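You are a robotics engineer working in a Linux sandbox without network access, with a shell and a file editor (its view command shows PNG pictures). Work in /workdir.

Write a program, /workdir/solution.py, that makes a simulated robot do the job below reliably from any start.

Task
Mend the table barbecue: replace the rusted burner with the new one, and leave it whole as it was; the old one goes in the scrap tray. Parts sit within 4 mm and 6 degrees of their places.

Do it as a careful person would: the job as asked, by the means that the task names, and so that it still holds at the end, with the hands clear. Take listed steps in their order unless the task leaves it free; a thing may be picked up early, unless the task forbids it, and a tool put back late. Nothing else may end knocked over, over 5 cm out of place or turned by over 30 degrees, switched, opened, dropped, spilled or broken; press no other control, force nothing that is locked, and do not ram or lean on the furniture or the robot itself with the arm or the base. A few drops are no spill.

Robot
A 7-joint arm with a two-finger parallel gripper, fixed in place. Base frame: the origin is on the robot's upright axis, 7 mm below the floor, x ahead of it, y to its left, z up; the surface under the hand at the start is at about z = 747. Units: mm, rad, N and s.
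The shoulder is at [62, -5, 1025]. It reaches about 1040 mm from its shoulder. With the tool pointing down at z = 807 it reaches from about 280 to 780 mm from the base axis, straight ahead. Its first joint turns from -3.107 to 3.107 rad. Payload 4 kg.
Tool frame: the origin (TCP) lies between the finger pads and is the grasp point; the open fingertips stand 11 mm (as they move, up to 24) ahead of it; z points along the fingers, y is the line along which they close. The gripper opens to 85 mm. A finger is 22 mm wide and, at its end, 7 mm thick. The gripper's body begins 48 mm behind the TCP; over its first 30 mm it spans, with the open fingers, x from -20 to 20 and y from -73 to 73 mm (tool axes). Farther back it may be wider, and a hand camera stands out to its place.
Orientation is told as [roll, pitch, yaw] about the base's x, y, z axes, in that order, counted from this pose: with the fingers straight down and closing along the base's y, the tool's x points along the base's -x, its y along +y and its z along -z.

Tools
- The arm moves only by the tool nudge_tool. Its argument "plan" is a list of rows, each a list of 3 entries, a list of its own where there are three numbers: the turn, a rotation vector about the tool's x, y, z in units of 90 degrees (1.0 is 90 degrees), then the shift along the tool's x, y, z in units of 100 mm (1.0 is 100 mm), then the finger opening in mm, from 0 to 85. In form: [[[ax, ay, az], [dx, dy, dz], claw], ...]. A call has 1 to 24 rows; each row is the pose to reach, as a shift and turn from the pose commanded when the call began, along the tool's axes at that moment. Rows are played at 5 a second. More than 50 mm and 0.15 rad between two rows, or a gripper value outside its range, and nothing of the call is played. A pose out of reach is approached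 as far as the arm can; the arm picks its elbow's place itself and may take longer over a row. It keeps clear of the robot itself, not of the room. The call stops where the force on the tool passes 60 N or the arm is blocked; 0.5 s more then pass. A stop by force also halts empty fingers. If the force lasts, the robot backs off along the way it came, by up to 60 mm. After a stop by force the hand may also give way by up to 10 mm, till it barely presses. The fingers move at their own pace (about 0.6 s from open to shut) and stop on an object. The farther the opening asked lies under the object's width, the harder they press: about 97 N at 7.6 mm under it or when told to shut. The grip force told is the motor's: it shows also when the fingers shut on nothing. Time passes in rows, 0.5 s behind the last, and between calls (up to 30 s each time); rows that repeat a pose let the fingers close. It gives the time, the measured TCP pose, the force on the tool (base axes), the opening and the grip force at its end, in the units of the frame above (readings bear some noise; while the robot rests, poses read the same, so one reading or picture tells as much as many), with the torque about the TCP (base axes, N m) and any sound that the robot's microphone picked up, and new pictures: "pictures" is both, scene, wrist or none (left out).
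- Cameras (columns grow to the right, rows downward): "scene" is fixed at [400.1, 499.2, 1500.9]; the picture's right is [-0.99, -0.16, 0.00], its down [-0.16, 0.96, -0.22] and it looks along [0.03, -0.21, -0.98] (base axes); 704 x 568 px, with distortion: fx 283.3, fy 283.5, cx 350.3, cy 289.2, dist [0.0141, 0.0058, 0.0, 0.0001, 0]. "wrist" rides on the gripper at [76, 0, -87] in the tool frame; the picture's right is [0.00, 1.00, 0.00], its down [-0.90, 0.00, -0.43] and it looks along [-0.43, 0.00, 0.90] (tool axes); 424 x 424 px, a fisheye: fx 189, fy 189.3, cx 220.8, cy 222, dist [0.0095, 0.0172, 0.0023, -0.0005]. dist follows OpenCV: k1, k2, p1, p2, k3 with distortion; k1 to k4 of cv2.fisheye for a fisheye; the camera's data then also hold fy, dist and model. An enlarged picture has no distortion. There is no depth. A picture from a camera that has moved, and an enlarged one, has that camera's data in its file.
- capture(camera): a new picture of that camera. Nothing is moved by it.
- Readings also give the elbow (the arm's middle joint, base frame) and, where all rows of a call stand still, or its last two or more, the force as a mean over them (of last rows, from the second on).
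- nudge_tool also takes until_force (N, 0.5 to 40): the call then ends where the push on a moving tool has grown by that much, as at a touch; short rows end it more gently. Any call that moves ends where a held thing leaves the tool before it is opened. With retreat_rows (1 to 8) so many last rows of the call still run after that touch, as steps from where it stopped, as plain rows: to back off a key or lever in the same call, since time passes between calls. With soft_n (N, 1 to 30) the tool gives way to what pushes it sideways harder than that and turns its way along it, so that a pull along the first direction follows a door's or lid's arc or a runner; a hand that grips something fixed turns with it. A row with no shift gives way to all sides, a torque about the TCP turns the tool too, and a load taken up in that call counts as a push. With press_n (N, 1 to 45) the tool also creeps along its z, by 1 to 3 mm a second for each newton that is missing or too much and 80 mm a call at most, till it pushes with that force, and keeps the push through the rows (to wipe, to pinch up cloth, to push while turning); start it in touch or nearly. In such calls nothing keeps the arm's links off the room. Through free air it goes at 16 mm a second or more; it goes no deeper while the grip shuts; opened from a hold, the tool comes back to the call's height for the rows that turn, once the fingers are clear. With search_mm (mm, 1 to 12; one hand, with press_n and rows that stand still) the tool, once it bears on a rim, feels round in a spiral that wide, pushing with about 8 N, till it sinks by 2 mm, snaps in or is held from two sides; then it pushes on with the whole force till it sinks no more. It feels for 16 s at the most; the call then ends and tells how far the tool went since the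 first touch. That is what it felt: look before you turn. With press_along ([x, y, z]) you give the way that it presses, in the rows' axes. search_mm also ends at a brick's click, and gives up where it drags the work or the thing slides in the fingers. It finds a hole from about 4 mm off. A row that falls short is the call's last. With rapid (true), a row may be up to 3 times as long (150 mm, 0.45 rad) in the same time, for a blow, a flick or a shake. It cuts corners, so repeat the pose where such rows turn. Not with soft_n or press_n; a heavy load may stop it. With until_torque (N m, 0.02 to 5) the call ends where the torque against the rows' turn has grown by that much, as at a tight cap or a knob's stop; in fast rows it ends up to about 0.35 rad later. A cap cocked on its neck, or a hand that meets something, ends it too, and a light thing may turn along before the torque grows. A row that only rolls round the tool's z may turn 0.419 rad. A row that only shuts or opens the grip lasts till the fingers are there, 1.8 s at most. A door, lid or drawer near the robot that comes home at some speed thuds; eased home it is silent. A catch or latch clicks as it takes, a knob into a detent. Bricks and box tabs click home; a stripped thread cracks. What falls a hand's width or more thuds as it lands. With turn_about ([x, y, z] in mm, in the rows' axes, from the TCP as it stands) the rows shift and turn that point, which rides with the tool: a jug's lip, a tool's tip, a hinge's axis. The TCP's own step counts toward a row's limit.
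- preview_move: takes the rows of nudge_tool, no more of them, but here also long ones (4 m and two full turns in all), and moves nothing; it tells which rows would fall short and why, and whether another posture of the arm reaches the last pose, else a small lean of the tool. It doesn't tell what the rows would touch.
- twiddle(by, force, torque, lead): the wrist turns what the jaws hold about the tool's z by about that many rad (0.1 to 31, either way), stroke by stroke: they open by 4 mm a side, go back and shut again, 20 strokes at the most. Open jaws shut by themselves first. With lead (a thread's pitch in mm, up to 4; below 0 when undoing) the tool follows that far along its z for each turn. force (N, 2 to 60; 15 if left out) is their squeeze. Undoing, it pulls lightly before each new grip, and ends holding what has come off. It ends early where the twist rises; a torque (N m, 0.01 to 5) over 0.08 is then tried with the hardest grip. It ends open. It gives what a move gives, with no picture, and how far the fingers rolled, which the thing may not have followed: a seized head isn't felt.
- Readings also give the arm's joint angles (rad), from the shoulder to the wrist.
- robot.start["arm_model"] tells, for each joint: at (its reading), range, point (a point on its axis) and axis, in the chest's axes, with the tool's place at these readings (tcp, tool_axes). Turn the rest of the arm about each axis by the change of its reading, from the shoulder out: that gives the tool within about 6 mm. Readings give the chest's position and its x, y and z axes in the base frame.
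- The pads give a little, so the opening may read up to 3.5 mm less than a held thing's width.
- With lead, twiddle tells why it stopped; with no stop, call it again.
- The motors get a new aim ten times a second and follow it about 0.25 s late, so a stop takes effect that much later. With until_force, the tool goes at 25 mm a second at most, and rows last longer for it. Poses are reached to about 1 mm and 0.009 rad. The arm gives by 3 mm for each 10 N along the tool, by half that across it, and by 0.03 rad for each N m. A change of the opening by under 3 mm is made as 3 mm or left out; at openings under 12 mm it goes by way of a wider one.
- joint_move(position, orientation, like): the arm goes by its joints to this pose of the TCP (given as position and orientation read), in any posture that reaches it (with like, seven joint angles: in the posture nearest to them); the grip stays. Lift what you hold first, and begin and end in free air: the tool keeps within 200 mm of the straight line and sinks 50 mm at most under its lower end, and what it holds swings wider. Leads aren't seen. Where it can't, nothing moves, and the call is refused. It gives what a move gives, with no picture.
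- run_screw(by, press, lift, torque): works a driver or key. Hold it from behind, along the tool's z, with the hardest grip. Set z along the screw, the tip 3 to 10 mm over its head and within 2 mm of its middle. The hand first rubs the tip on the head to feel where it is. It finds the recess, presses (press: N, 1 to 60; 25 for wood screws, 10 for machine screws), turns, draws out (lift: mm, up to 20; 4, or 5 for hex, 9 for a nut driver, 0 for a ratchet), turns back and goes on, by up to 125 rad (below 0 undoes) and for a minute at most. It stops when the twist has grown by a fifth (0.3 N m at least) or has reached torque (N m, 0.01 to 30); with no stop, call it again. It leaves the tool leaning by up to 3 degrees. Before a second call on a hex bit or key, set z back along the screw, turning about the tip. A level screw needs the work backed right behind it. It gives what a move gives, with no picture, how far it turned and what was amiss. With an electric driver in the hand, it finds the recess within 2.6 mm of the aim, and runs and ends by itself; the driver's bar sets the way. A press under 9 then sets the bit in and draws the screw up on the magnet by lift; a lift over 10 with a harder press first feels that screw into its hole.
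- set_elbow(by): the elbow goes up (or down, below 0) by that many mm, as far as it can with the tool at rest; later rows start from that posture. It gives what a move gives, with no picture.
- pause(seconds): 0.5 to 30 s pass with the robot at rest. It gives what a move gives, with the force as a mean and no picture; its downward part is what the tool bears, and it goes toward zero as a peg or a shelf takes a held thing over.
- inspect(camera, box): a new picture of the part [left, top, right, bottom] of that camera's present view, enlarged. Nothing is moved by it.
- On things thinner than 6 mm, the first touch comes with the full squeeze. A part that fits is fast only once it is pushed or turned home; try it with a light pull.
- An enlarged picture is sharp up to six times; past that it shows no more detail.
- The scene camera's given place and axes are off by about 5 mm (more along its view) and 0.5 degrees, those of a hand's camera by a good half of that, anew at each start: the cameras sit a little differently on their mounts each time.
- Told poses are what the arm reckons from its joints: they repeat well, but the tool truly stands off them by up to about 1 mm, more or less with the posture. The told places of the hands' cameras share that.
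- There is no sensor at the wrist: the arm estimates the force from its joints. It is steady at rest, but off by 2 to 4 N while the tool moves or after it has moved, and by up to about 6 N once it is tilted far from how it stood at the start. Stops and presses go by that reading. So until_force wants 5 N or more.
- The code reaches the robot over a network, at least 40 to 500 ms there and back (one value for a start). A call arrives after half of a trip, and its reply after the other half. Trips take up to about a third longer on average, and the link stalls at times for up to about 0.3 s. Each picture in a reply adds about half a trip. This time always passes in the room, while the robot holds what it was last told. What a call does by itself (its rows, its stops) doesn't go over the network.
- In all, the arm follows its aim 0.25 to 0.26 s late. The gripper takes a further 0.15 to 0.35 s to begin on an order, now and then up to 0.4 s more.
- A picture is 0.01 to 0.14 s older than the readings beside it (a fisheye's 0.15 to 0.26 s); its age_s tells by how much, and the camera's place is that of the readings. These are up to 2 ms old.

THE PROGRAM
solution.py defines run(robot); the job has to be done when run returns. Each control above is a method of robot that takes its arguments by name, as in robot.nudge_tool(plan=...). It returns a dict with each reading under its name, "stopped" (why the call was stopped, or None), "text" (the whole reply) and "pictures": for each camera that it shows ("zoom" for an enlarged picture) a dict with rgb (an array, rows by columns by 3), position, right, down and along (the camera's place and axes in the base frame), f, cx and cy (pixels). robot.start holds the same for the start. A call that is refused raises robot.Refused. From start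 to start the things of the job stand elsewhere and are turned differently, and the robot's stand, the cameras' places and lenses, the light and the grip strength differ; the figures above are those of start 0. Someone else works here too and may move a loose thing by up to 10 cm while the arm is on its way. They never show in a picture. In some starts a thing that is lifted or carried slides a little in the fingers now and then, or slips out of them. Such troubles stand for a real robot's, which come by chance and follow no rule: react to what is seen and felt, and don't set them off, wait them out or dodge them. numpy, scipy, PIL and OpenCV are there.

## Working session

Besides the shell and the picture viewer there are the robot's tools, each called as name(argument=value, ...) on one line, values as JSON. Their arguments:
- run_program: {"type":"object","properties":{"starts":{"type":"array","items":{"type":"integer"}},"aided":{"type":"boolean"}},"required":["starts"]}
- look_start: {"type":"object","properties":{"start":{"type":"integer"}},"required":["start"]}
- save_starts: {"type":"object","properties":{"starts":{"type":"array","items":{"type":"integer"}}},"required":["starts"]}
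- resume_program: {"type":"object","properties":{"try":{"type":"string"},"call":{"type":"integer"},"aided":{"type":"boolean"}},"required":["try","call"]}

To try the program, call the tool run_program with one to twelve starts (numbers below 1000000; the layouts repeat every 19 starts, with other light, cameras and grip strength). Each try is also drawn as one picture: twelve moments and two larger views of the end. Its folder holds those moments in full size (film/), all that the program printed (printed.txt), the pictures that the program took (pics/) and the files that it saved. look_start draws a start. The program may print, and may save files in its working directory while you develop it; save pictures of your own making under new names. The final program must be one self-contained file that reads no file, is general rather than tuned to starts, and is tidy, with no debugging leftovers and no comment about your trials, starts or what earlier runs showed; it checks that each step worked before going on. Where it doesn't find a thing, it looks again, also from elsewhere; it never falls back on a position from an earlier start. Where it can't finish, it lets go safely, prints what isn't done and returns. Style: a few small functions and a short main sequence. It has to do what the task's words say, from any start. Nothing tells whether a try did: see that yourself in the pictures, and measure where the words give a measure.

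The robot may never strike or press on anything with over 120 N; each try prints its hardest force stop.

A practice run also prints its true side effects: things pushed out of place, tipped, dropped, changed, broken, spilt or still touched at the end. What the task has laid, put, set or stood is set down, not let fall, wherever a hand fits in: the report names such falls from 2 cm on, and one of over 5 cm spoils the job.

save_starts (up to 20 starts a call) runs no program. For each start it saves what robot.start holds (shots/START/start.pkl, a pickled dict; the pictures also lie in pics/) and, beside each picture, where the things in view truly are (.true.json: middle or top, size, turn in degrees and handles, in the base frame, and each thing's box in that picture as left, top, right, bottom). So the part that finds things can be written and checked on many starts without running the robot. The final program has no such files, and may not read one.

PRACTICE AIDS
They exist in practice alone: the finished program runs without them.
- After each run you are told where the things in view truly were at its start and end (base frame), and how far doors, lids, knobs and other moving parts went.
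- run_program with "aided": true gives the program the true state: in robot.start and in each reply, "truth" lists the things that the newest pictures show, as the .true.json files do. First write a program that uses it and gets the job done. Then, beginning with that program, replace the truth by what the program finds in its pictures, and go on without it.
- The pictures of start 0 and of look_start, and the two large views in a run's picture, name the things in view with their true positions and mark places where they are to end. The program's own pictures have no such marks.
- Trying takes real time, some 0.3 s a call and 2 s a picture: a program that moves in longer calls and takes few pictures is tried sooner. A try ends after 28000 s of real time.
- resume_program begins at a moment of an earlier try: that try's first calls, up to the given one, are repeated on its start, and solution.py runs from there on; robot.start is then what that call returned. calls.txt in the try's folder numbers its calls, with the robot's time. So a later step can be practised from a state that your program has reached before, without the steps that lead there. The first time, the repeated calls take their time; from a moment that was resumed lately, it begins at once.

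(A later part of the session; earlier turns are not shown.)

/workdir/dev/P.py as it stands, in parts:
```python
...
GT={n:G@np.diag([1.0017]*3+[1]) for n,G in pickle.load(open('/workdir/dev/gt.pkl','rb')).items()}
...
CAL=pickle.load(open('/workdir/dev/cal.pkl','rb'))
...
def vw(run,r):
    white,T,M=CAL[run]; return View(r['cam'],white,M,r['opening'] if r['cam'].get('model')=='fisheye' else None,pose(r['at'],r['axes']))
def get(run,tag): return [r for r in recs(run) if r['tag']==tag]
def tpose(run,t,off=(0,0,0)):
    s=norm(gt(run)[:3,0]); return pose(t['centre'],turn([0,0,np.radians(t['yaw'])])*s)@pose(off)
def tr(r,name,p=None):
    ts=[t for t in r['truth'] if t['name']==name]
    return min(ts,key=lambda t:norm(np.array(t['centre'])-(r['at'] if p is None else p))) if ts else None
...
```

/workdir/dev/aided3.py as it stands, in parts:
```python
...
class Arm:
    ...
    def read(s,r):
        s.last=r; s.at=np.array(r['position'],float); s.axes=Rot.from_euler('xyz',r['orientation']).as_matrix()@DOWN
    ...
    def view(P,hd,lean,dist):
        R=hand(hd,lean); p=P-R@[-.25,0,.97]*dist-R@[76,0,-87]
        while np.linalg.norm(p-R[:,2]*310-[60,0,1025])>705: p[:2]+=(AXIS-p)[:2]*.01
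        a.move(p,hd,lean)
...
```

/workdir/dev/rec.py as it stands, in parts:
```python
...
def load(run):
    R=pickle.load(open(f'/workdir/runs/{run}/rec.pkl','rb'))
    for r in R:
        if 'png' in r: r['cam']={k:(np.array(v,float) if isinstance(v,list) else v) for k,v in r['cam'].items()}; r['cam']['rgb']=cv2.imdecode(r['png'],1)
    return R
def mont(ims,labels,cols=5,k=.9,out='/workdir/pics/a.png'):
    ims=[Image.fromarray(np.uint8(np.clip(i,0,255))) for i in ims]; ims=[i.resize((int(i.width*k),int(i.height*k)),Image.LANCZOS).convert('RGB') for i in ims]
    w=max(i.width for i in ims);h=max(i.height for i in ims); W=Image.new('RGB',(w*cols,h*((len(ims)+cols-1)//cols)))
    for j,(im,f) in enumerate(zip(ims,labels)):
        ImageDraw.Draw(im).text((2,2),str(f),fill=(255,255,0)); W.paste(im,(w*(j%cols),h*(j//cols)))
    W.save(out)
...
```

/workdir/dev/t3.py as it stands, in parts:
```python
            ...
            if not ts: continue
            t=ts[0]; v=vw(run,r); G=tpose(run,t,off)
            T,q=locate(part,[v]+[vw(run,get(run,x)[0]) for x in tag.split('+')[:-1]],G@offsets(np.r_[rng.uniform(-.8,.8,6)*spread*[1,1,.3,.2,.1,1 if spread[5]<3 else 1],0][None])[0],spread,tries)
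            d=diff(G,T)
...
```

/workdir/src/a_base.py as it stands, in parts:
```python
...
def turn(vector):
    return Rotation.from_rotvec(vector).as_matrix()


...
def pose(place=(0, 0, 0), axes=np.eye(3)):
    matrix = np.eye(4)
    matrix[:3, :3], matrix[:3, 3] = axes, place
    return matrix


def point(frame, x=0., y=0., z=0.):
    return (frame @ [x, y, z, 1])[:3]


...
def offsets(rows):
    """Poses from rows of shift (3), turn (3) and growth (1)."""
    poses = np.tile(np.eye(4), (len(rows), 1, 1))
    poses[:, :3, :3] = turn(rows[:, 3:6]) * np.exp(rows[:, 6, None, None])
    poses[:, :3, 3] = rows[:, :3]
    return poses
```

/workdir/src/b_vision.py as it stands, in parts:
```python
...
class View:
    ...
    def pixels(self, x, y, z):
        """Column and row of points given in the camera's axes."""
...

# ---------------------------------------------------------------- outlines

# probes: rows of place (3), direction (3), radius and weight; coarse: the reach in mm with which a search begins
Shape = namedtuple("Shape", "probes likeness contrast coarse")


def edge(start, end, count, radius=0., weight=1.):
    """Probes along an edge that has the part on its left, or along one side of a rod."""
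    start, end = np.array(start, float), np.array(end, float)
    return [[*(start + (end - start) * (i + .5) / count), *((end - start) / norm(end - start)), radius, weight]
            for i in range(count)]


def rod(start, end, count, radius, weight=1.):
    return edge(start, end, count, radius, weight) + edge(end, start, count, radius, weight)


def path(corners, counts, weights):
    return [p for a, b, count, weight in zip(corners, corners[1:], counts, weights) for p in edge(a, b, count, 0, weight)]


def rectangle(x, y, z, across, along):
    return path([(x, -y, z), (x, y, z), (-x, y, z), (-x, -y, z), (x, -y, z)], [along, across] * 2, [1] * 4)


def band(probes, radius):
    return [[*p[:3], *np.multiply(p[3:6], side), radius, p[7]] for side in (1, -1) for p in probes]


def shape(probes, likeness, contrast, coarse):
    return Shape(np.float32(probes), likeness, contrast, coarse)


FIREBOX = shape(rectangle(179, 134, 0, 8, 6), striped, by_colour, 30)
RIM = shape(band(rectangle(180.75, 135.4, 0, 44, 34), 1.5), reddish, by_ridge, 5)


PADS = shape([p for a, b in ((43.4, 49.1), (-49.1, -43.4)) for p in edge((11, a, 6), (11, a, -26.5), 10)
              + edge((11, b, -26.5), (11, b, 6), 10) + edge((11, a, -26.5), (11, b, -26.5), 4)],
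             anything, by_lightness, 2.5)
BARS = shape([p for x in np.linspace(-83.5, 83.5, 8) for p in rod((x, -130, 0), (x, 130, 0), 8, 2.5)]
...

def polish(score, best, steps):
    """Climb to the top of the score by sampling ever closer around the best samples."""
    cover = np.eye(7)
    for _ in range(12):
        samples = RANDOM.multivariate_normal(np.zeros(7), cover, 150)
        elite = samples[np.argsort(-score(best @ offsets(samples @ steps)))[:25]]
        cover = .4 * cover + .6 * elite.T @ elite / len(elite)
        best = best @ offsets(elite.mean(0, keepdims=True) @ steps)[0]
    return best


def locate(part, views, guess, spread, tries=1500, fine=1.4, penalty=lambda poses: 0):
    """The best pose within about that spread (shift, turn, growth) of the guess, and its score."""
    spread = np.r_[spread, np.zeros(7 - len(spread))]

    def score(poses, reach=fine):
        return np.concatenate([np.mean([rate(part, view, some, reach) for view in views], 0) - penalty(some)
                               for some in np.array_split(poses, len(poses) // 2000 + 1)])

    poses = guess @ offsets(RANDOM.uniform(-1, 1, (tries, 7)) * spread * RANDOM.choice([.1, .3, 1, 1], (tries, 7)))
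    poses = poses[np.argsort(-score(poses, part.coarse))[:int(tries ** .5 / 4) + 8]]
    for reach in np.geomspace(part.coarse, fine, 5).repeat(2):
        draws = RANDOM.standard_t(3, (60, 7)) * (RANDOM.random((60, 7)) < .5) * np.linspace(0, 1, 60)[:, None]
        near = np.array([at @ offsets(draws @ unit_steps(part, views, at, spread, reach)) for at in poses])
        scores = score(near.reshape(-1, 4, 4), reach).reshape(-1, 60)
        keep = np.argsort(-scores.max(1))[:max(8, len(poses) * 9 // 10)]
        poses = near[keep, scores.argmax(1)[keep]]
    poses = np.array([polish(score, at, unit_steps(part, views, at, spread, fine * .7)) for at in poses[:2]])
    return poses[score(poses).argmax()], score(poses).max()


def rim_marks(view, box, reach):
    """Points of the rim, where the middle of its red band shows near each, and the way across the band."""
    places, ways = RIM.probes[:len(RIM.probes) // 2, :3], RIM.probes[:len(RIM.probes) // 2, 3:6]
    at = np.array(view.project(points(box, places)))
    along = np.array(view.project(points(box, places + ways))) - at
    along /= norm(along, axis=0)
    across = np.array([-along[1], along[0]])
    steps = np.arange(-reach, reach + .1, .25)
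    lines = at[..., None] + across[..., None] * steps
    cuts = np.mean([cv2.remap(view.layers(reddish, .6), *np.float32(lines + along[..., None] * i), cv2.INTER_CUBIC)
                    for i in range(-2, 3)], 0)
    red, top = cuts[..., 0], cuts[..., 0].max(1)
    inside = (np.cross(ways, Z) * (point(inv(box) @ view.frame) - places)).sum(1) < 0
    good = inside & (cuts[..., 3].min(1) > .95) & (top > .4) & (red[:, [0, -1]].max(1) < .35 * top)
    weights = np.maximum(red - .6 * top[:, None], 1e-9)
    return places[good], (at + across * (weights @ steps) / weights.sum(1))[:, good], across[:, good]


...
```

View /workdir/pics/a.png

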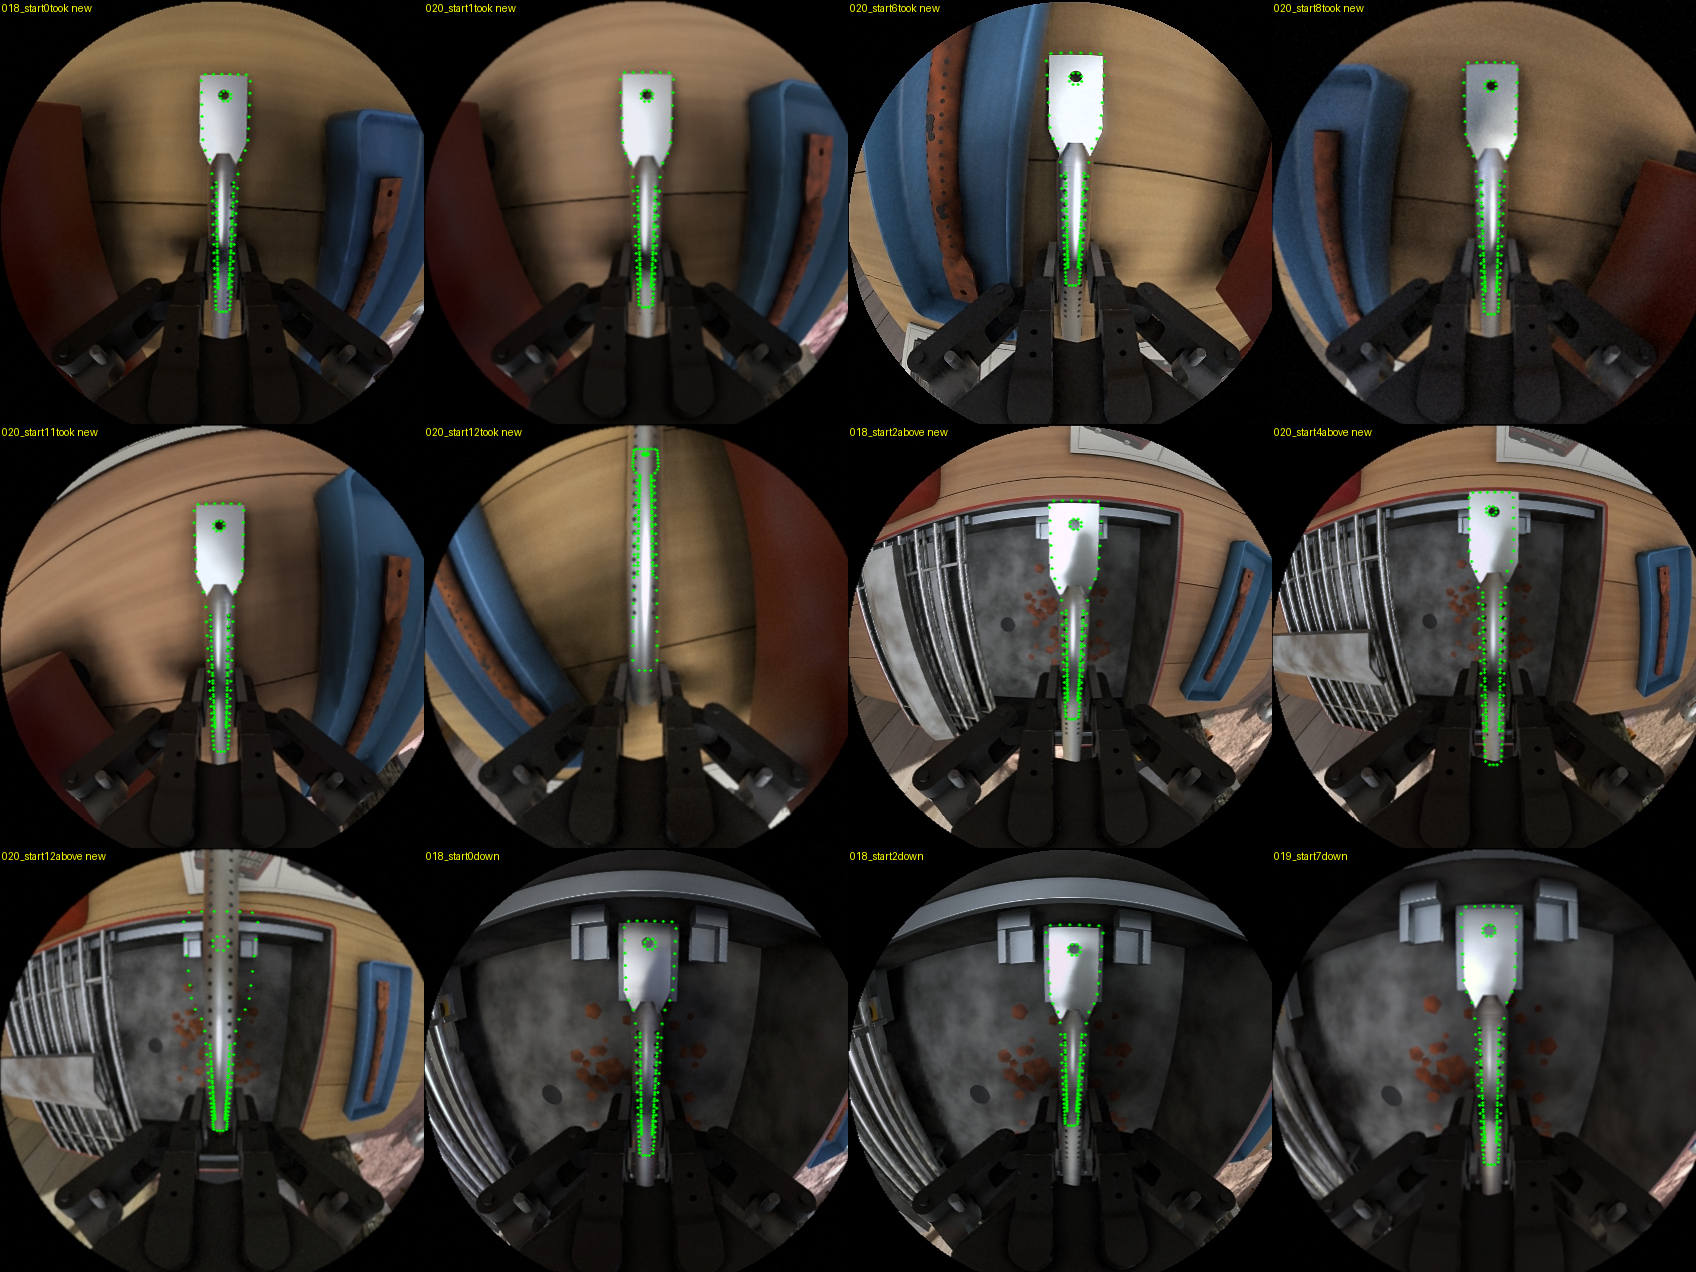

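```bash
cd /workdir && python3 - <<'E'
s=open('src/b_vision.py').read()
a=s.index("# ---------------------------------------------------------------- outlines"); b=s.index("def polish(")
new='''# ---------------------------------------------------------------- outlines

class Shape:
    """Outlines, each as (probes, likeness, contrast). A probe is place (3), direction (3), radius and weight."""

    def __init__(self, coarse, *outlines):
        self.coarse = coarse
        self.outlines = [(np.float32(probes), likeness, contrast) for probes, likeness, contrast in outlines]
        self.probes = np.vstack([probes for probes, _, _ in self.outlines])


def edge(start, end, count, radius=0., weight=1.):
    """Probes along an edge that has the part on its left, or along one side of a rod."""
    start, end = np.array(start, float), np.array(end, float)
    return [[*(start + (end - start) * (i + .5) / count), *((end - start) / norm(end - start)), radius, weight]
            for i in range(count)]


def rod(start, end, count, radius, weight=1.):
    return edge(start, end, count, radius, weight) + edge(end, start, count, radius, weight)


def path(corners, counts, weight=1.):
    return [p for a, b, count in zip(corners, corners[1:], counts) for p in edge(a, b, count, 0, weight)]


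def rectangle(x, y, z, across, along):
    return path([(x, -y, z), (x, y, z), (-x, y, z), (-x, -y, z), (x, -y, z)], [along, across] * 2)


def band(probes, radius):
    return [[*p[:3], *np.multiply(p[3:6], side), radius, p[7]] for side in (1, -1) for p in probes]


PAD_EDGES = [p for a, b in ((43.4, 49.1), (-49.1, -43.4)) for p in edge((11, a, 6), (11, a, -26.5), 10)
             + edge((11, b, -26.5), (11, b, 6), 10) + edge((11, a, -26.5), (11, b, -26.5), 4)]
BARS = ([p for x in np.linspace(-83.5, 83.5, 8) for p in rod((x, -130, 0), (x, 130, 0), 8, 2.5)]
        + [p for y in (-91, 91) for p in rod((-83.5, y, -4.5), (83.5, y, -4.5), 7, 2.3, 2)])
EAVES = path([(28.2, -121, 11), (28.2, 121, 11), (0, 121, 22), (-28.2, 121, 11), (-28.2, -121, 11), (0, -121, 22),
              (28.2, -121, 11)], [24, 8, 8, 24, 8, 8])
SMOOTH = ([p for x in (-17, -9, 9, 17) for p in edge((x, -110, 17), (x, 110, 17), 10, 0, -.7)]
          + [p for y in range(-108, 109, 12) for p in edge((-20, y, 18), (20, y, 18), 2, 0, -.7)])
TUBE = rod((0, -117, 0), (0, 62, 0), 18, 9.2) + edge((-6, -119, 0), (6, -119, 0), 3)
TAB = (path([(8, 64, 2), (13.05, 76, 2), (13.05, 117.1, 2), (-13.05, 117.1, 2), (-13.05, 76, 2), (-8, 64, 2)],
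            [2, 6, 8, 6, 2])
       + path([(3.25 * np.sin(a), 104.65 + 3.25 * np.cos(a), 2) for a in np.linspace(0, 2 * np.pi, 9)], [1] * 8))
PORTS = [p for x in (-5.2, 5.2) for y in np.linspace(-52.3, 53.2, 16) for side in (1, -1)
         for p in edge((x - side, y + side * 1.3, 8), (x + side, y + side * 1.3, 8), 1, 0, .6)]

PADS = Shape(2.5, (PAD_EDGES, anything, by_lightness))
FIREBOX = Shape(30, (rectangle(179, 134, 0, 8, 6), striped, by_colour))
RIM = Shape(5, (band(rectangle(180.75, 135.4, 0, 44, 34), 1.5), reddish, by_ridge))
GRID = Shape(5, (BARS, grey, by_lightness))
ROOF = Shape(6, (EAVES + SMOOTH, grey, by_change))
RUST = Shape(8, (TUBE + TAB, rusty, by_colour))
STEEL = Shape(7, (TUBE, grey, by_colour), (TAB + PORTS, grey, by_shine))
BOWL = Shape(14, (rectangle(56, 146, 35, 8, 16), blue, by_colour))


def probes_seen(probes, view, poses):
    """For each pose, the probes' places in the camera's axes, and the way out of the part across the line of sight."""
    placed = np.float32(inv(view.frame) @ poses)
    x, y, z = places = np.moveaxis(placed[:, :3, :3] @ probes[:, :3].T + placed[:, :3, 3:], 1, 0)
    a, b, c = np.moveaxis(placed[:, :3, :3] @ probes[:, 3:6].T, 1, 0)
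    out = np.array([y * c - z * b, z * a - x * c, x * b - y * a])
    return places, out * norm(placed[:, :3, :1], axis=1) / (norm(out, axis=0) + 1e-6)


def rate(shape, view, poses, reach):
    """How well the shape at each pose fits the picture, probing that far to either side of its outlines."""
    total = 0
    for probes, likeness, contrast in shape.outlines:
        places, out = probes_seen(probes, view, poses)
        radius, weight = probes[:, 6], probes[:, 7]
        layers = view.layers(likeness, round(.4 + reach * .2, 1))
        inner, outer = (cv2.remap(layers, *view.pixels(*(places + out * np.float32(d))), cv2.INTER_LINEAR)
                        for d in (np.where(radius > 0, np.maximum(radius - reach, 0), -reach), radius + reach))
        total += (contrast(inner, outer) * np.minimum(inner[..., 3], outer[..., 3])) @ weight
    return total / abs(shape.probes[:, 7]).sum()


def unit_steps(shape, views, at, spread, reach):
    """Offsets within the spread, each of which moves the outline in the pictures by about that reach."""
    nudged = at @ offsets(np.vstack([np.zeros(7), np.diag(spread) / 100]))
    moves = np.hstack([((places[:, 1:] - places[:, :1]) * out[:, :1]).sum(0) * 100 / reach
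                       for places, out in (probes_seen(shape.probes, view, nudged) for view in views)])
    return np.linalg.cholesky(inv(moves @ moves.T / moves.shape[1] + 4 * np.eye(7))).T * spread


'''
s=s[:a]+new+s[b:]
old=s[s.index("def locate("):s.index("def rim_marks(")]
s=s.replace(old,'''def locate(shape, views, guess, spread, tries=1500, fine=1.4, penalty=lambda poses: 0):
    """The best pose within about that spread (shift, turn, growth) of the guess, and its score."""
    spread = np.r_[spread, np.zeros(7 - len(spread))]

    def score(poses, reach=fine):
        sideways, lengthways, _, height = (inv(guess) @ poses)[:, 2].T
        doubt = norm(np.c_[height, lengthways, sideways] / (spread[2:5] + .01), axis=1) ** 2
        return np.concatenate([np.mean([rate(shape, view, some, reach) for view in views], 0) - penalty(some)
                               for some in np.array_split(poses, len(poses) // 2000 + 1)]) - .025 * doubt

    poses = guess @ offsets(RANDOM.uniform(-1, 1, (tries, 7)) * spread * RANDOM.choice([.1, .3, 1, 1], (tries, 7)))
    poses = poses[np.argsort(-score(poses, shape.coarse))[:int(tries ** .5 / 4) + 8]]
    for reach in np.geomspace(shape.coarse, fine, 5)[[0, 0, 1, 1, 2, 3, 3, 4, 4, 4]]:
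        draws = RANDOM.standard_t(2, (60, 7)) * (RANDOM.random((60, 7)) < .5) * np.linspace(0, 1.5, 60)[:, None]
        near = np.array([at @ offsets(draws.clip(-6, 6) @ unit_steps(shape, views, at, spread, reach)) for at in poses])
        scores = score(near.reshape(-1, 4, 4), reach).reshape(-1, 60)
        keep = np.argsort(-scores.max(1))[:max(10, len(poses) * 9 // 10)]
        poses = near[keep, scores.argmax(1)[keep]]
    poses = np.array([polish(score, at, unit_steps(shape, views, at, spread, fine * .7)) for at in poses[:2]])
    return poses[score(poses).argmax()], score(poses).max()


''')
open('src/b_vision.py','w').write(s)
s=open('dev/t3.py').read()
s=s.replace("(BARS,","(GRID,").replace(",spread,tries)",",spread,tries,penalty=pen)").replace("            t=ts[0];","""            box=CAL[run][1]
            def pen(poses):
                x,y,z=np.moveaxis((inv(box)@poses)[:,:3,:3]@part.probes[::3,:3].T+(inv(box)@poses)[:,:3,3:],1,0)
                g=np.where((abs(x)>182)|(abs(y)>137),-132,np.where((x<-3)|(x>179)|(abs(y)>134),-5,-98))
                return (z<g).mean(1)
            t=ts[0];""")
open('dev/t3.py','w').write(s)
E
(python3 dev/t3.py new "took new,above new,down,on,left new" "[0,15,10,.2,0,0]" 1500; cp pics/new.png pics/a.png; python3 dev/t3.py old "took old,free,tray,over old" "[0,15,10,.2,0,0]" 1500 ) > /tmp/o1 & python3 dev/t3.py new "side+see new,see new+low new,side" "[120,120,15,.15,.2,3.2]" 40000 > /tmp/o2; wait; cat /tmp/o1 /tmp/o2
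```

```text
    020_start12 took new [ 0.  -7.4 -0.   0.1 -0.   0. ] 0.24 at truth [0.21] 0
took new 11 bad 1 mean [ 0.  -0.  -0.7  0.   0.  -0. ] sd [0.  0.7 0.5 0.2 0.  0. ] score 0.41 0.49 t 0.42
above new 9 bad 1 mean [ 0.  -0.1 -0.4 -0.1 -0.  -0. ] sd [0.  0.7 0.5 0.3 0.  0. ] score 0.21 0.41 t 0.21
    020_start12 down [-0.  18.4 -0.4  8.  -0.  -0. ] 0.1 at truth [-0.] 32
down 10 bad 2 mean [-0.   0.3 -0.3  0.5  0.   0. ] sd [0.  0.8 0.6 0.5 0.  0. ] score 0.26 0.37 t 0.19
    019_start5 on [-0.  14.7  1.6  2.2 -0.  -0. ] 0.28 at truth [0.28] 0
    020_start11 on [ 0.  15.9  3.5  3.2  0.   0. ] 0.28 at truth [0.37] 0
    020_start12 on [  0.  -29.7  -6.3   5.7   0.   -0. ] 0.11 at truth [0.02] 31
on 9 bad 5 mean [-0.  -0.2 -0.9  0.1  0.  -0. ] sd [0.  0.7 0.3 0.4 0.  0. ] score 0.25 0.39 t 0.21
    019_start5 left new [-0.  15.4  3.6  3.5 -0.  -0. ] 0.25 at truth [0.25] 0
left new 9 bad 8 mean [ 0.   0.1 -0.8 -0.2 -0.  -0. ] sd [0.  0.8 0.5 0.2 0.  0. ] score 0.29 0.37 t 0.21
    020_start11 took old [ 0.   0.4 -5.2 -0.1 -0.   0. ] 0.46 at truth [0.41] 0
took old 11 bad 1 mean [-0.  -0.  -0.6 -1.3 -0.  -0. ] sd [0.  1.  2.1 1.3 0.  0. ] score 0.43 0.53 t 0.37
free 12 bad 1 mean [-0.  -0.3 -2.   0.6 -0.  -0. ] sd [0.  0.8 2.1 1.5 0.  0. ] score 0.38 0.51 t 0.12
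    018_start0 tray [-0.   1.4 -4.9  0.9  0.   0. ] 0.66 at truth [0.59] 0
    019_start5 tray [ 0.  -0.1 -6.3  0.7  0.  -0. ] 0.6 at truth [0.44] 0
    020_start3 tray [-0.   1.  -8.   2.6  0.   0. ] 0.59 at truth [0.53] 0
    020_start8 tray [  0.    2.9 -10.7   2.8   0.   -0. ] 0.69 at truth [0.61] 0
    020_start9 tray [ 0.   1.8 -5.8  1.7 -0.  -0. ] 0.6 at truth [0.57] 0
tray 5 bad 8 mean [ 0.   0.2 -2.8 -0.4  0.   0. ] sd [0.  0.2 2.1 1.7 0.  0. ] score 0.58 0.62 t 0.29
over old 3 bad 17 mean [ 0.  -0.2 -1.6 -1.7 -0.  -0. ] sd [0.  0.9 0.9 0.9 0.  0. ] score 0.55 0.63 t 0.48
    018_start2 side+see new [22.2 -0.3  2.1 -0.6 -0.2 -0.1] 0.21 at truth [0.38] 0
    020_start1 side+see new [ 0.2 -0.2  6.  -0.6 -0.7  0.1] 0.35 at truth [0.36] 0
    020_start8 side+see new [ 0.1 -2.1 12.9  3.9  1.  -0.1] 0.23 at truth [0.45] 0
    020_start9 side+see new [ 1.9  0.4 13.4  3.3 -0.2  0.5] 0.18 at truth [0.19] 0
side+see new 8 bad 4 mean [ 0.   0.9  1.   0.3  0.1 -0. ] sd [1.3 1.4 2.1 1.9 1.  0.6] score 0.2 0.29 t 2.04
see new+low new 12 bad 4 mean [ 0.   0.2 -0.5  0.1 -0.3 -0. ] sd [0.7 1.  0.6 0.4 2.1 0.5] score 0.26 0.35 t 1.17
    020_start1 side [ 0.5 -2.1 11.9  3.1 -0.  -0. ] 0.35 at truth [0.34] 0
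    020_start9 side [ 1.6  2.3  7.7 -0.6  0.5  0.5] 0.33 at truth [0.31] 0
side 12 bad 7 mean [-0.4  0.4  1.5 -0.6  0.2 -0.2] sd [1.2 1.5 1.1 1.5 0.9 0.5] score 0.29 0.38 t 0.82
```

```bash
cd /workdir && cat > dev/t.py <<'E'
from P import *
ims=[]
for run,tag in (('019_start5','on'),('020_start11','on'),('019_start5','left new'),('019_start5','above new')):
    r=get(run,tag)[-1]; v=vw(run,r); t=tr(r,'burner'); T=tpose(run,t)
    ims.append(cv2.resize(v.rgb[20:330,150:300],None,fx=3,fy=3,interpolation=cv2.INTER_CUBIC))
    print(np.array([[rate(Shape(1,o),v,(T@pose((0,y,0)))[None],1.4)[0] for y in (-1,0,1,13,14,15)] for o in ((TAB,grey,by_shine),(PORTS,grey,by_shine))]))
mont(ims,range(7),4,1)
for run in ('018_start2','020_start8','020_start9'): print([tr(get(run,x)[k],'burner') for x,k in (('side',0),('see new',-1))])
E
python3 dev/t.py
```

```text
[[0.45 0.35 0.24 0.19 0.18 0.18]
 [0.34 0.39 0.18 0.32 0.38 0.18]]
[[0.69 0.68 0.58 0.22 0.21 0.22]
 [0.24 0.43 0.33 0.22 0.42 0.33]]
[[0.4  0.34 0.27 0.16 0.16 0.15]
 [0.25 0.28 0.1  0.23 0.27 0.11]]
[[0.55 0.33 0.22 0.16 0.12 0.07]
 [0.26 0.32 0.17 0.24 0.3  0.17]]
[{'name': 'burner', 'centre': [317.0, 450.0, 745.0], 'size': [25.0, 220.0, 18.0], 'yaw': 137.0, 'tilt': 0, 'foot_top_z': [736.0, 754.0]}, {'name': 'burner', 'centre': [334.0, 433.0, 745.0], 'size': [25.0, 220.0, 18.0], 'yaw': 137.0, 'tilt': 0, 'foot_top_z': [736.0, 754.0]}]
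[{'name': 'burner', 'centre': [449.0, 281.0, 755.0], 'size': [26.0, 234.0, 19.0], 'yaw': 139.0, 'tilt': 0, 'foot_top_z': [746.0, 765.0]}, {'name': 'burner', 'centre': [455.0, 275.0, 755.0], 'size': [26.0, 234.0, 19.0], 'yaw': 139.0, 'tilt': 0, 'foot_top_z': [746.0, 765.0]}]
[{'name': 'burner', 'centre': [408.0, -357.0, 753.0], 'size': [28.0, 247.0, 20.0], 'yaw': -125.0, 'tilt': 0, 'foot_top_z': [743.0, 763.0]}, {'name': 'burner', 'centre': [395.0, -371.0, 753.0], 'size': [28.0, 247.0, 20.0], 'yaw': -125.0, 'tilt': 0, 'foot_top_z': [743.0, 763.0]}]
```

View /workdir/pics/a.png

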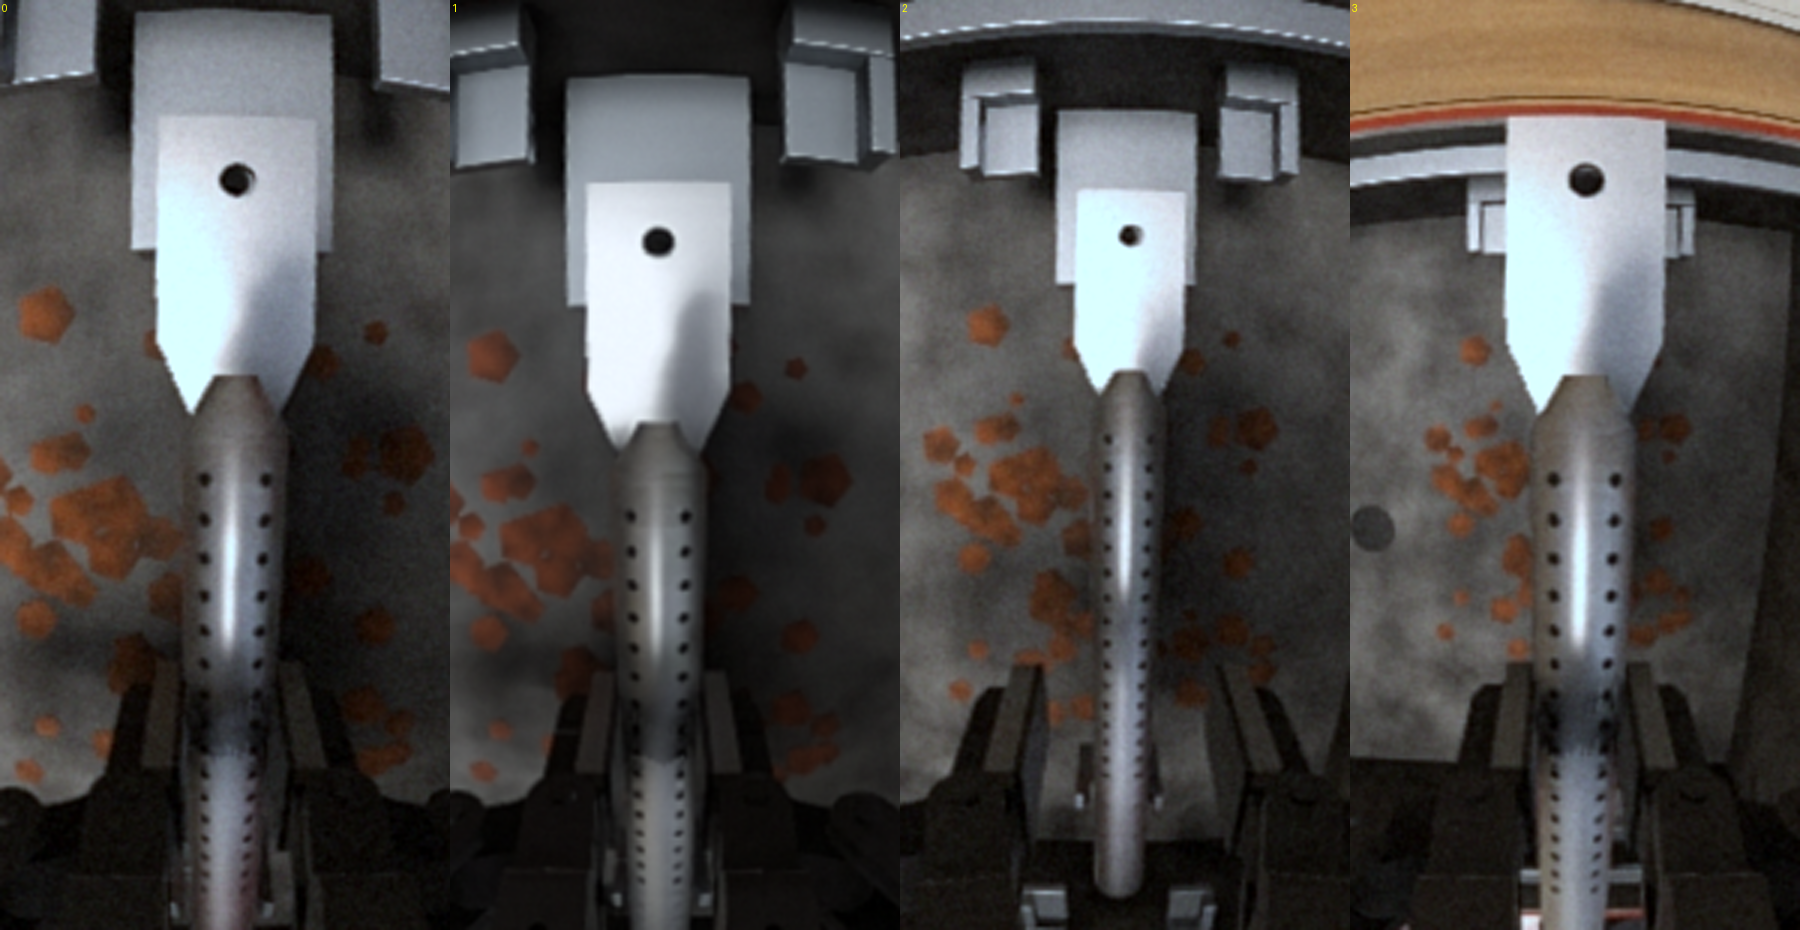

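```bash
cd /workdir && python3 - <<'E'
s=open('src/b_vision.py').read()
old=s[s.index("TAB = (path("):s.index("PADS = Shape(")]
s=s.replace(old,'''TAB = path([(8, 64, 2), (13.05, 76, 2), (13.05, 117.1, 2), (-13.05, 117.1, 2), (-13.05, 76, 2), (-8, 64, 2)],
           [4, 6, 6, 6, 4])
NECK = path([(-7.5, 64, 2), (-3, 70, 3), (3, 70, 3), (7.5, 64, 2)], [2, 3, 2])
HOLES = (band([[0, 104.65, 2, np.cos(a), np.sin(a), 0, 0, -2] for a in np.arange(4) * np.pi / 4], 3.25)
         + band([[x, y, 8, 1, 0, 0, 0, -.5] for x in (-5.2, 5.2) for y in np.linspace(-52.3, 53.2, 16)], 1.2))

''')
s=s.replace("STEEL = Shape(7, (TUBE, grey, by_colour), (TAB + PORTS, grey, by_shine))","STEEL = Shape(7, (TUBE, grey, by_colour), (TAB + NECK, grey, by_shine), (HOLES, anything, by_lightness))")
open('src/b_vision.py','w').write(s)
E
(python3 dev/t3.py new "took new,above new,down,on,left new" "[0,15,10,.2,0,0]" 1500; python3 dev/t3.py new "left new" "[100,100,30,.2,.2,.6]" 20000; python3 dev/t3.py old "see old,left old" "[100,100,30,.2,.2,.6]" 20000 ) > /tmp/o1 & (python3 dev/t3.py new "see new+low new,side" "[120,120,15,.15,.2,3.2]" 40000; python3 dev/t3.py tent "see tent,left tent+see tent2,left tent2" "[110,110,30,.2,.2,.7]" 20000;  python3 dev/t3.py grate "cal0+see grate,left grate+see grate2" "[110,110,30,.2,.2,.7]" 20000) > /tmp/o2; wait; cat /tmp/o1 /tmp/o2
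```

```text
    020_start12 took new [-0.  -7.4 -0.1  0.1 -0.   0. ] 0.22 at truth [0.19] 0
took new 11 bad 1 mean [ 0.  -0.  -0.7  0.  -0.  -0. ] sd [0.  0.7 0.5 0.2 0.  0. ] score 0.47 0.54 t 0.51
above new 9 bad 1 mean [-0.  -0.1 -0.4 -0.1 -0.   0. ] sd [0.  0.7 0.5 0.2 0.  0. ] score 0.18 0.44 t 0.29
    020_start12 down [ -0.  -45.7   0.4  -7.8  -0.   -0. ] 0.09 at truth [-0.04] 32
down 10 bad 2 mean [-0.   0.2 -0.4  0.3 -0.  -0. ] sd [0.  0.7 0.4 0.5 0.  0. ] score 0.28 0.4 t 0.25
on 11 bad 2 mean [-0.  -0.2 -1.2  0.2 -0.   0. ] sd [0.  0.8 1.2 1.3 0.  0. ] score 0.28 0.43 t 0.22
left new 11 bad 2 mean [ 0.   0.1 -0.9 -0.2  0.   0. ] sd [0.  0.9 0.5 0.2 0.  0. ] score 0.35 0.43 t 0.22
    019_start5 left new [ 2.1 39.5 -5.1 -3.1 -4.5 -1.2] 0.23 at truth [0.34] 0
    020_start12 left new [  4.8 -53.4   5.5   3.    0.6   7.1] 0.23 at truth [0.04] 23
left new 10 bad 2 mean [-0.1  0.2 -0.9 -0.2 -0.1 -0. ] sd [0.6 0.8 0.5 0.2 0.3 0.2] score 0.35 0.47 t 0.83
    020_start12 see old [-0.6 -0.1 -7.6 -5.1 -0.7 -0.1] 0.46 at truth [0.41] 0
see old 11 bad 1 mean [ 0.   1.3 -1.1 -8.  -0.6 -0.2] sd [0.4 1.  1.1 0.9 1.  0.3] score 0.52 0.55 t 0.49
    018_start0 left old [-1.1  0.9 -8.9  0.7  0.6 -0.2] 0.8 at truth [0.57] 0
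    018_start2 left old [ 0.5  0.3 -8.5  0.2  0.8  0. ] 0.79 at truth [0.69] 0
    019_start7 left old [-0.2 -0.  -7.9  0.4 -0.  -0.2] 0.85 at truth [0.74] 0
    020_start3 left old [ 0.1  0.8 -6.9  0.3  0.6 -0.5] 0.86 at truth [0.77] 0
    020_start6 left old [ 0.1 -1.5 -5.7 -0.3  0.6 -0.1] 0.86 at truth [0.75] 0
left old 3 bad 10 mean [-0.4 -0.3 -1.5 -3.8  0.4 -0.1] sd [0.6 0.9 0.5 0.1 0.2 0.2] score 0.8 0.84 t 1.01
see new+low new 12 bad 0 mean [ 0.   0.2 -0.6  0.3 -0.4 -0. ] sd [0.7 1.1 0.6 0.4 2.  0.5] score 0.26 0.38 t 1.69
    019_start5 side [ 1.1 -0.3 11.8  3.   0.7  0.9] 0.32 at truth [0.28] 0
    020_start1 side [ 0.6 -1.9 10.9  2.6  0.1 -0. ] 0.36 at truth [0.36] 0
    020_start8 side [-1.6 -3.3  3.6 -1.3 -0.9  0. ] 0.34 at truth [0.28] 0
    020_start9 side [ 1.4  2.1  6.7 -0.8  1.   0.5] 0.35 at truth [0.33] 0
    020_start12 side [-0.4 -6.3  7.9  4.6 -0.5  0.6] 0.36 at truth [0.34] 0
side 10 bad 5 mean [-0.4  0.6  1.5 -1.   0.5 -0.3] sd [1.1 1.2 1.1 0.4 0.6 0.5] score 0.4 0.43 t 1.06
see tent 15 bad 0 mean [ 0.   1.8  0.7 -1.2 -0.3 -0.1] sd [0.8 1.6 0.9 0.9 1.5 0.3] score 0.38 0.41 t 0.68
    020_start1 left tent+see tent2 [ -8.    5.6  -1.3   1.9   0.3 -13.4] 0.17 at truth [0.24] 0
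    020_start3 left tent+see tent2 [25.4 20.7  5.8  3.9 -0.6 30.6] 0.16 at truth [0.24] 0
    020_start11 left tent+see tent2 [ 0.1  7.  -0.  -1.6 -1.2 -0.5] 0.31 at truth [0.23] 0
left tent+see tent2 9 bad 3 mean [-0.3 -2.3 -0.7  1.6 -0.2 -0.1] sd [0.8 3.  1.1 0.9 0.6 0.3] score 0.25 0.28 t 1.26
    018_start0 left tent2 [-53.7  -2.5  -6.6   6.8  -0.9  -1.8] 0.25 at truth [0.23] 3
    019_start5 left tent2 [ 0.5 -4.9 -2.3  0.6  2.1  0. ] 0.3 at truth [0.27] 0
    020_start12 left tent2 [-0.4  5.4  1.2  5.5  0.2 -0.5] 0.31 at truth [0.18] 7
left tent2 7 bad 6 mean [ 0.   0.6 -0.7 -1.   0.1 -0.2] sd [0.7 1.8 1.2 0.6 1.5 0.4] score 0.32 0.39 t 1.0
    018_start2 cal0+see grate [22.6  0.1  0.8 -0.3  0.1  0.1] 0.6 at truth [0.7] 0
    021_start13 cal0+see grate [21.   0.2  0.4  0.1  1.3  0.1] 0.57 at truth [0.48] 0
    021_start2 cal0+see grate [22.6  0.2  0.4 -0.3 -0.3  0.2] 0.6 at truth [0.73] 0
    021_start6 cal0+see grate [25.7 -1.5 -0.4 -0.1 -0.1 -0.7] 0.6 at truth [0.48] 0
cal0+see grate 11 bad 4 mean [ 0.  -0.2  0.4  0.3 -0.   0.1] sd [0.8 0.7 0.5 0.3 0.3 0.3] score 0.59 0.65 t 1.64
    018_start0 left grate+see grate2 [-21.7  33.4  -3.8   0.4  -1.   -0.4] 0.18 at truth [0.22] 8
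    019_start5 left grate+see grate2 [70.9 26.8  3.8  2.8 10.2  2. ] 0.2 at truth [0.29] 0
left grate+see grate2 2 bad 14 mean [ 0.1  0.   0.9  0.   0.  -0. ] sd [0.1 0.1 0.4 0.1 0.4 0. ] score 0.61 0.61 t 7.05
```

```bash
cd /workdir && cat > dev/t.py <<'E'
from P import *
for i in range(19):
    G=GT[i]; s=norm(G[:3,0]); st=pickle.load(open(f'/workdir/shots/{i}/start.pkl','rb')); T=[]
    for c in('scene','wrist'):
        t=json.load(open(f'/workdir/shots/{i}/pics/000_{c}.true.json')); T+=t if isinstance(t,list) else t.get('things')
    t=[t for t in T if t['name']=='scrap tray']; b=[t for t in T if t['name']=='burner' and point(inv(G),*t['centre'])[0]>0]
    yaw=np.degrees(np.arctan2(G[1,0],G[0,0])); o=f'{i} s {s:.2f} '
    if t:
        t=t[0]; F=inv(G)@pose(t['centre'],turn(Z*np.radians(t['yaw']))); C=np.array([point(F,a*t['size'][0]/2,c*t['size'][1]/2) for a in(-1,1) for c in(-1,1)])
        o+=f"tray c {point(F)[:2].round()} yaw {(t['yaw']-yaw+90)%180-90:.0f} gap {(C[:,0].min()-182.3)*s:.0f} size {np.round(np.array(t['size'])/s)}"
    if b: b=b[0]; p=point(inv(G),*b['centre']); o+=f" burner gap {(p[0]-182.3)*s:.0f} y {p[1]:.0f} yaw {(b['yaw']-yaw+180)%360-180:.0f}"
    print(o)
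E
python3 dev/t.py
```

```text
0 s 0.92 tray c [418. -12.] yaw 12 gap 135 size [111. 327.  38.] burner gap 33 y 31 yaw 3
1 s 1.00 tray c [411. -12.] yaw 5 gap 160 size [115. 290.  37.] burner gap 92 y 14 yaw -3
2 s 0.94 tray c [397.  -6.] yaw -10 gap 122 size [114. 313.  37.] burner gap 54 y 44 yaw 179
3 s 1.01  burner gap 72 y 34 yaw 178
4 s 0.95  burner gap 93 y 31 yaw -179
5 s 0.99  burner gap 80 y -20 yaw -4
6 s 1.03  burner gap 62 y 87 yaw 176
7 s 0.99  burner gap 37 y 60 yaw -5
8 s 1.00 tray c [392. -12.] yaw -9 gap 134 size [104. 306.  39.] burner gap 65 y -51 yaw -172
9 s 1.05 tray c [359. -30.] yaw 2 gap 123 size [109. 271.  37.] burner gap 54 y -65 yaw 6
10 s 1.00 tray c [416. -47.] yaw -11 gap 153 size [114. 271.  35.] burner gap 61 y -27 yaw -166
11 s 0.95 tray c [423.  33.] yaw -4 gap 158 size [125. 328.  39.] burner gap 97 y 77 yaw -13
12 s 0.98 tray c [378.   2.] yaw 9 gap 118 size [107. 296.  35.] burner gap 61 y 77 yaw 166
13 s 0.93  burner gap 74 y 42 yaw 179
14 s 1.07 tray c [350.  -8.] yaw -0 gap 123 size [104. 253.  35.] burner gap 49 y -66 yaw -6
15 s 1.01 tray c [394.  -2.] yaw 13 gap 128 size [108. 279.  34.] burner gap 31 y 5 yaw 0
16 s 0.98  burner gap 62 y -78 yaw 5
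17 s 1.01  burner gap 43 y 41 yaw -173
18 s 0.96  burner gap 84 y -49 yaw -3
```

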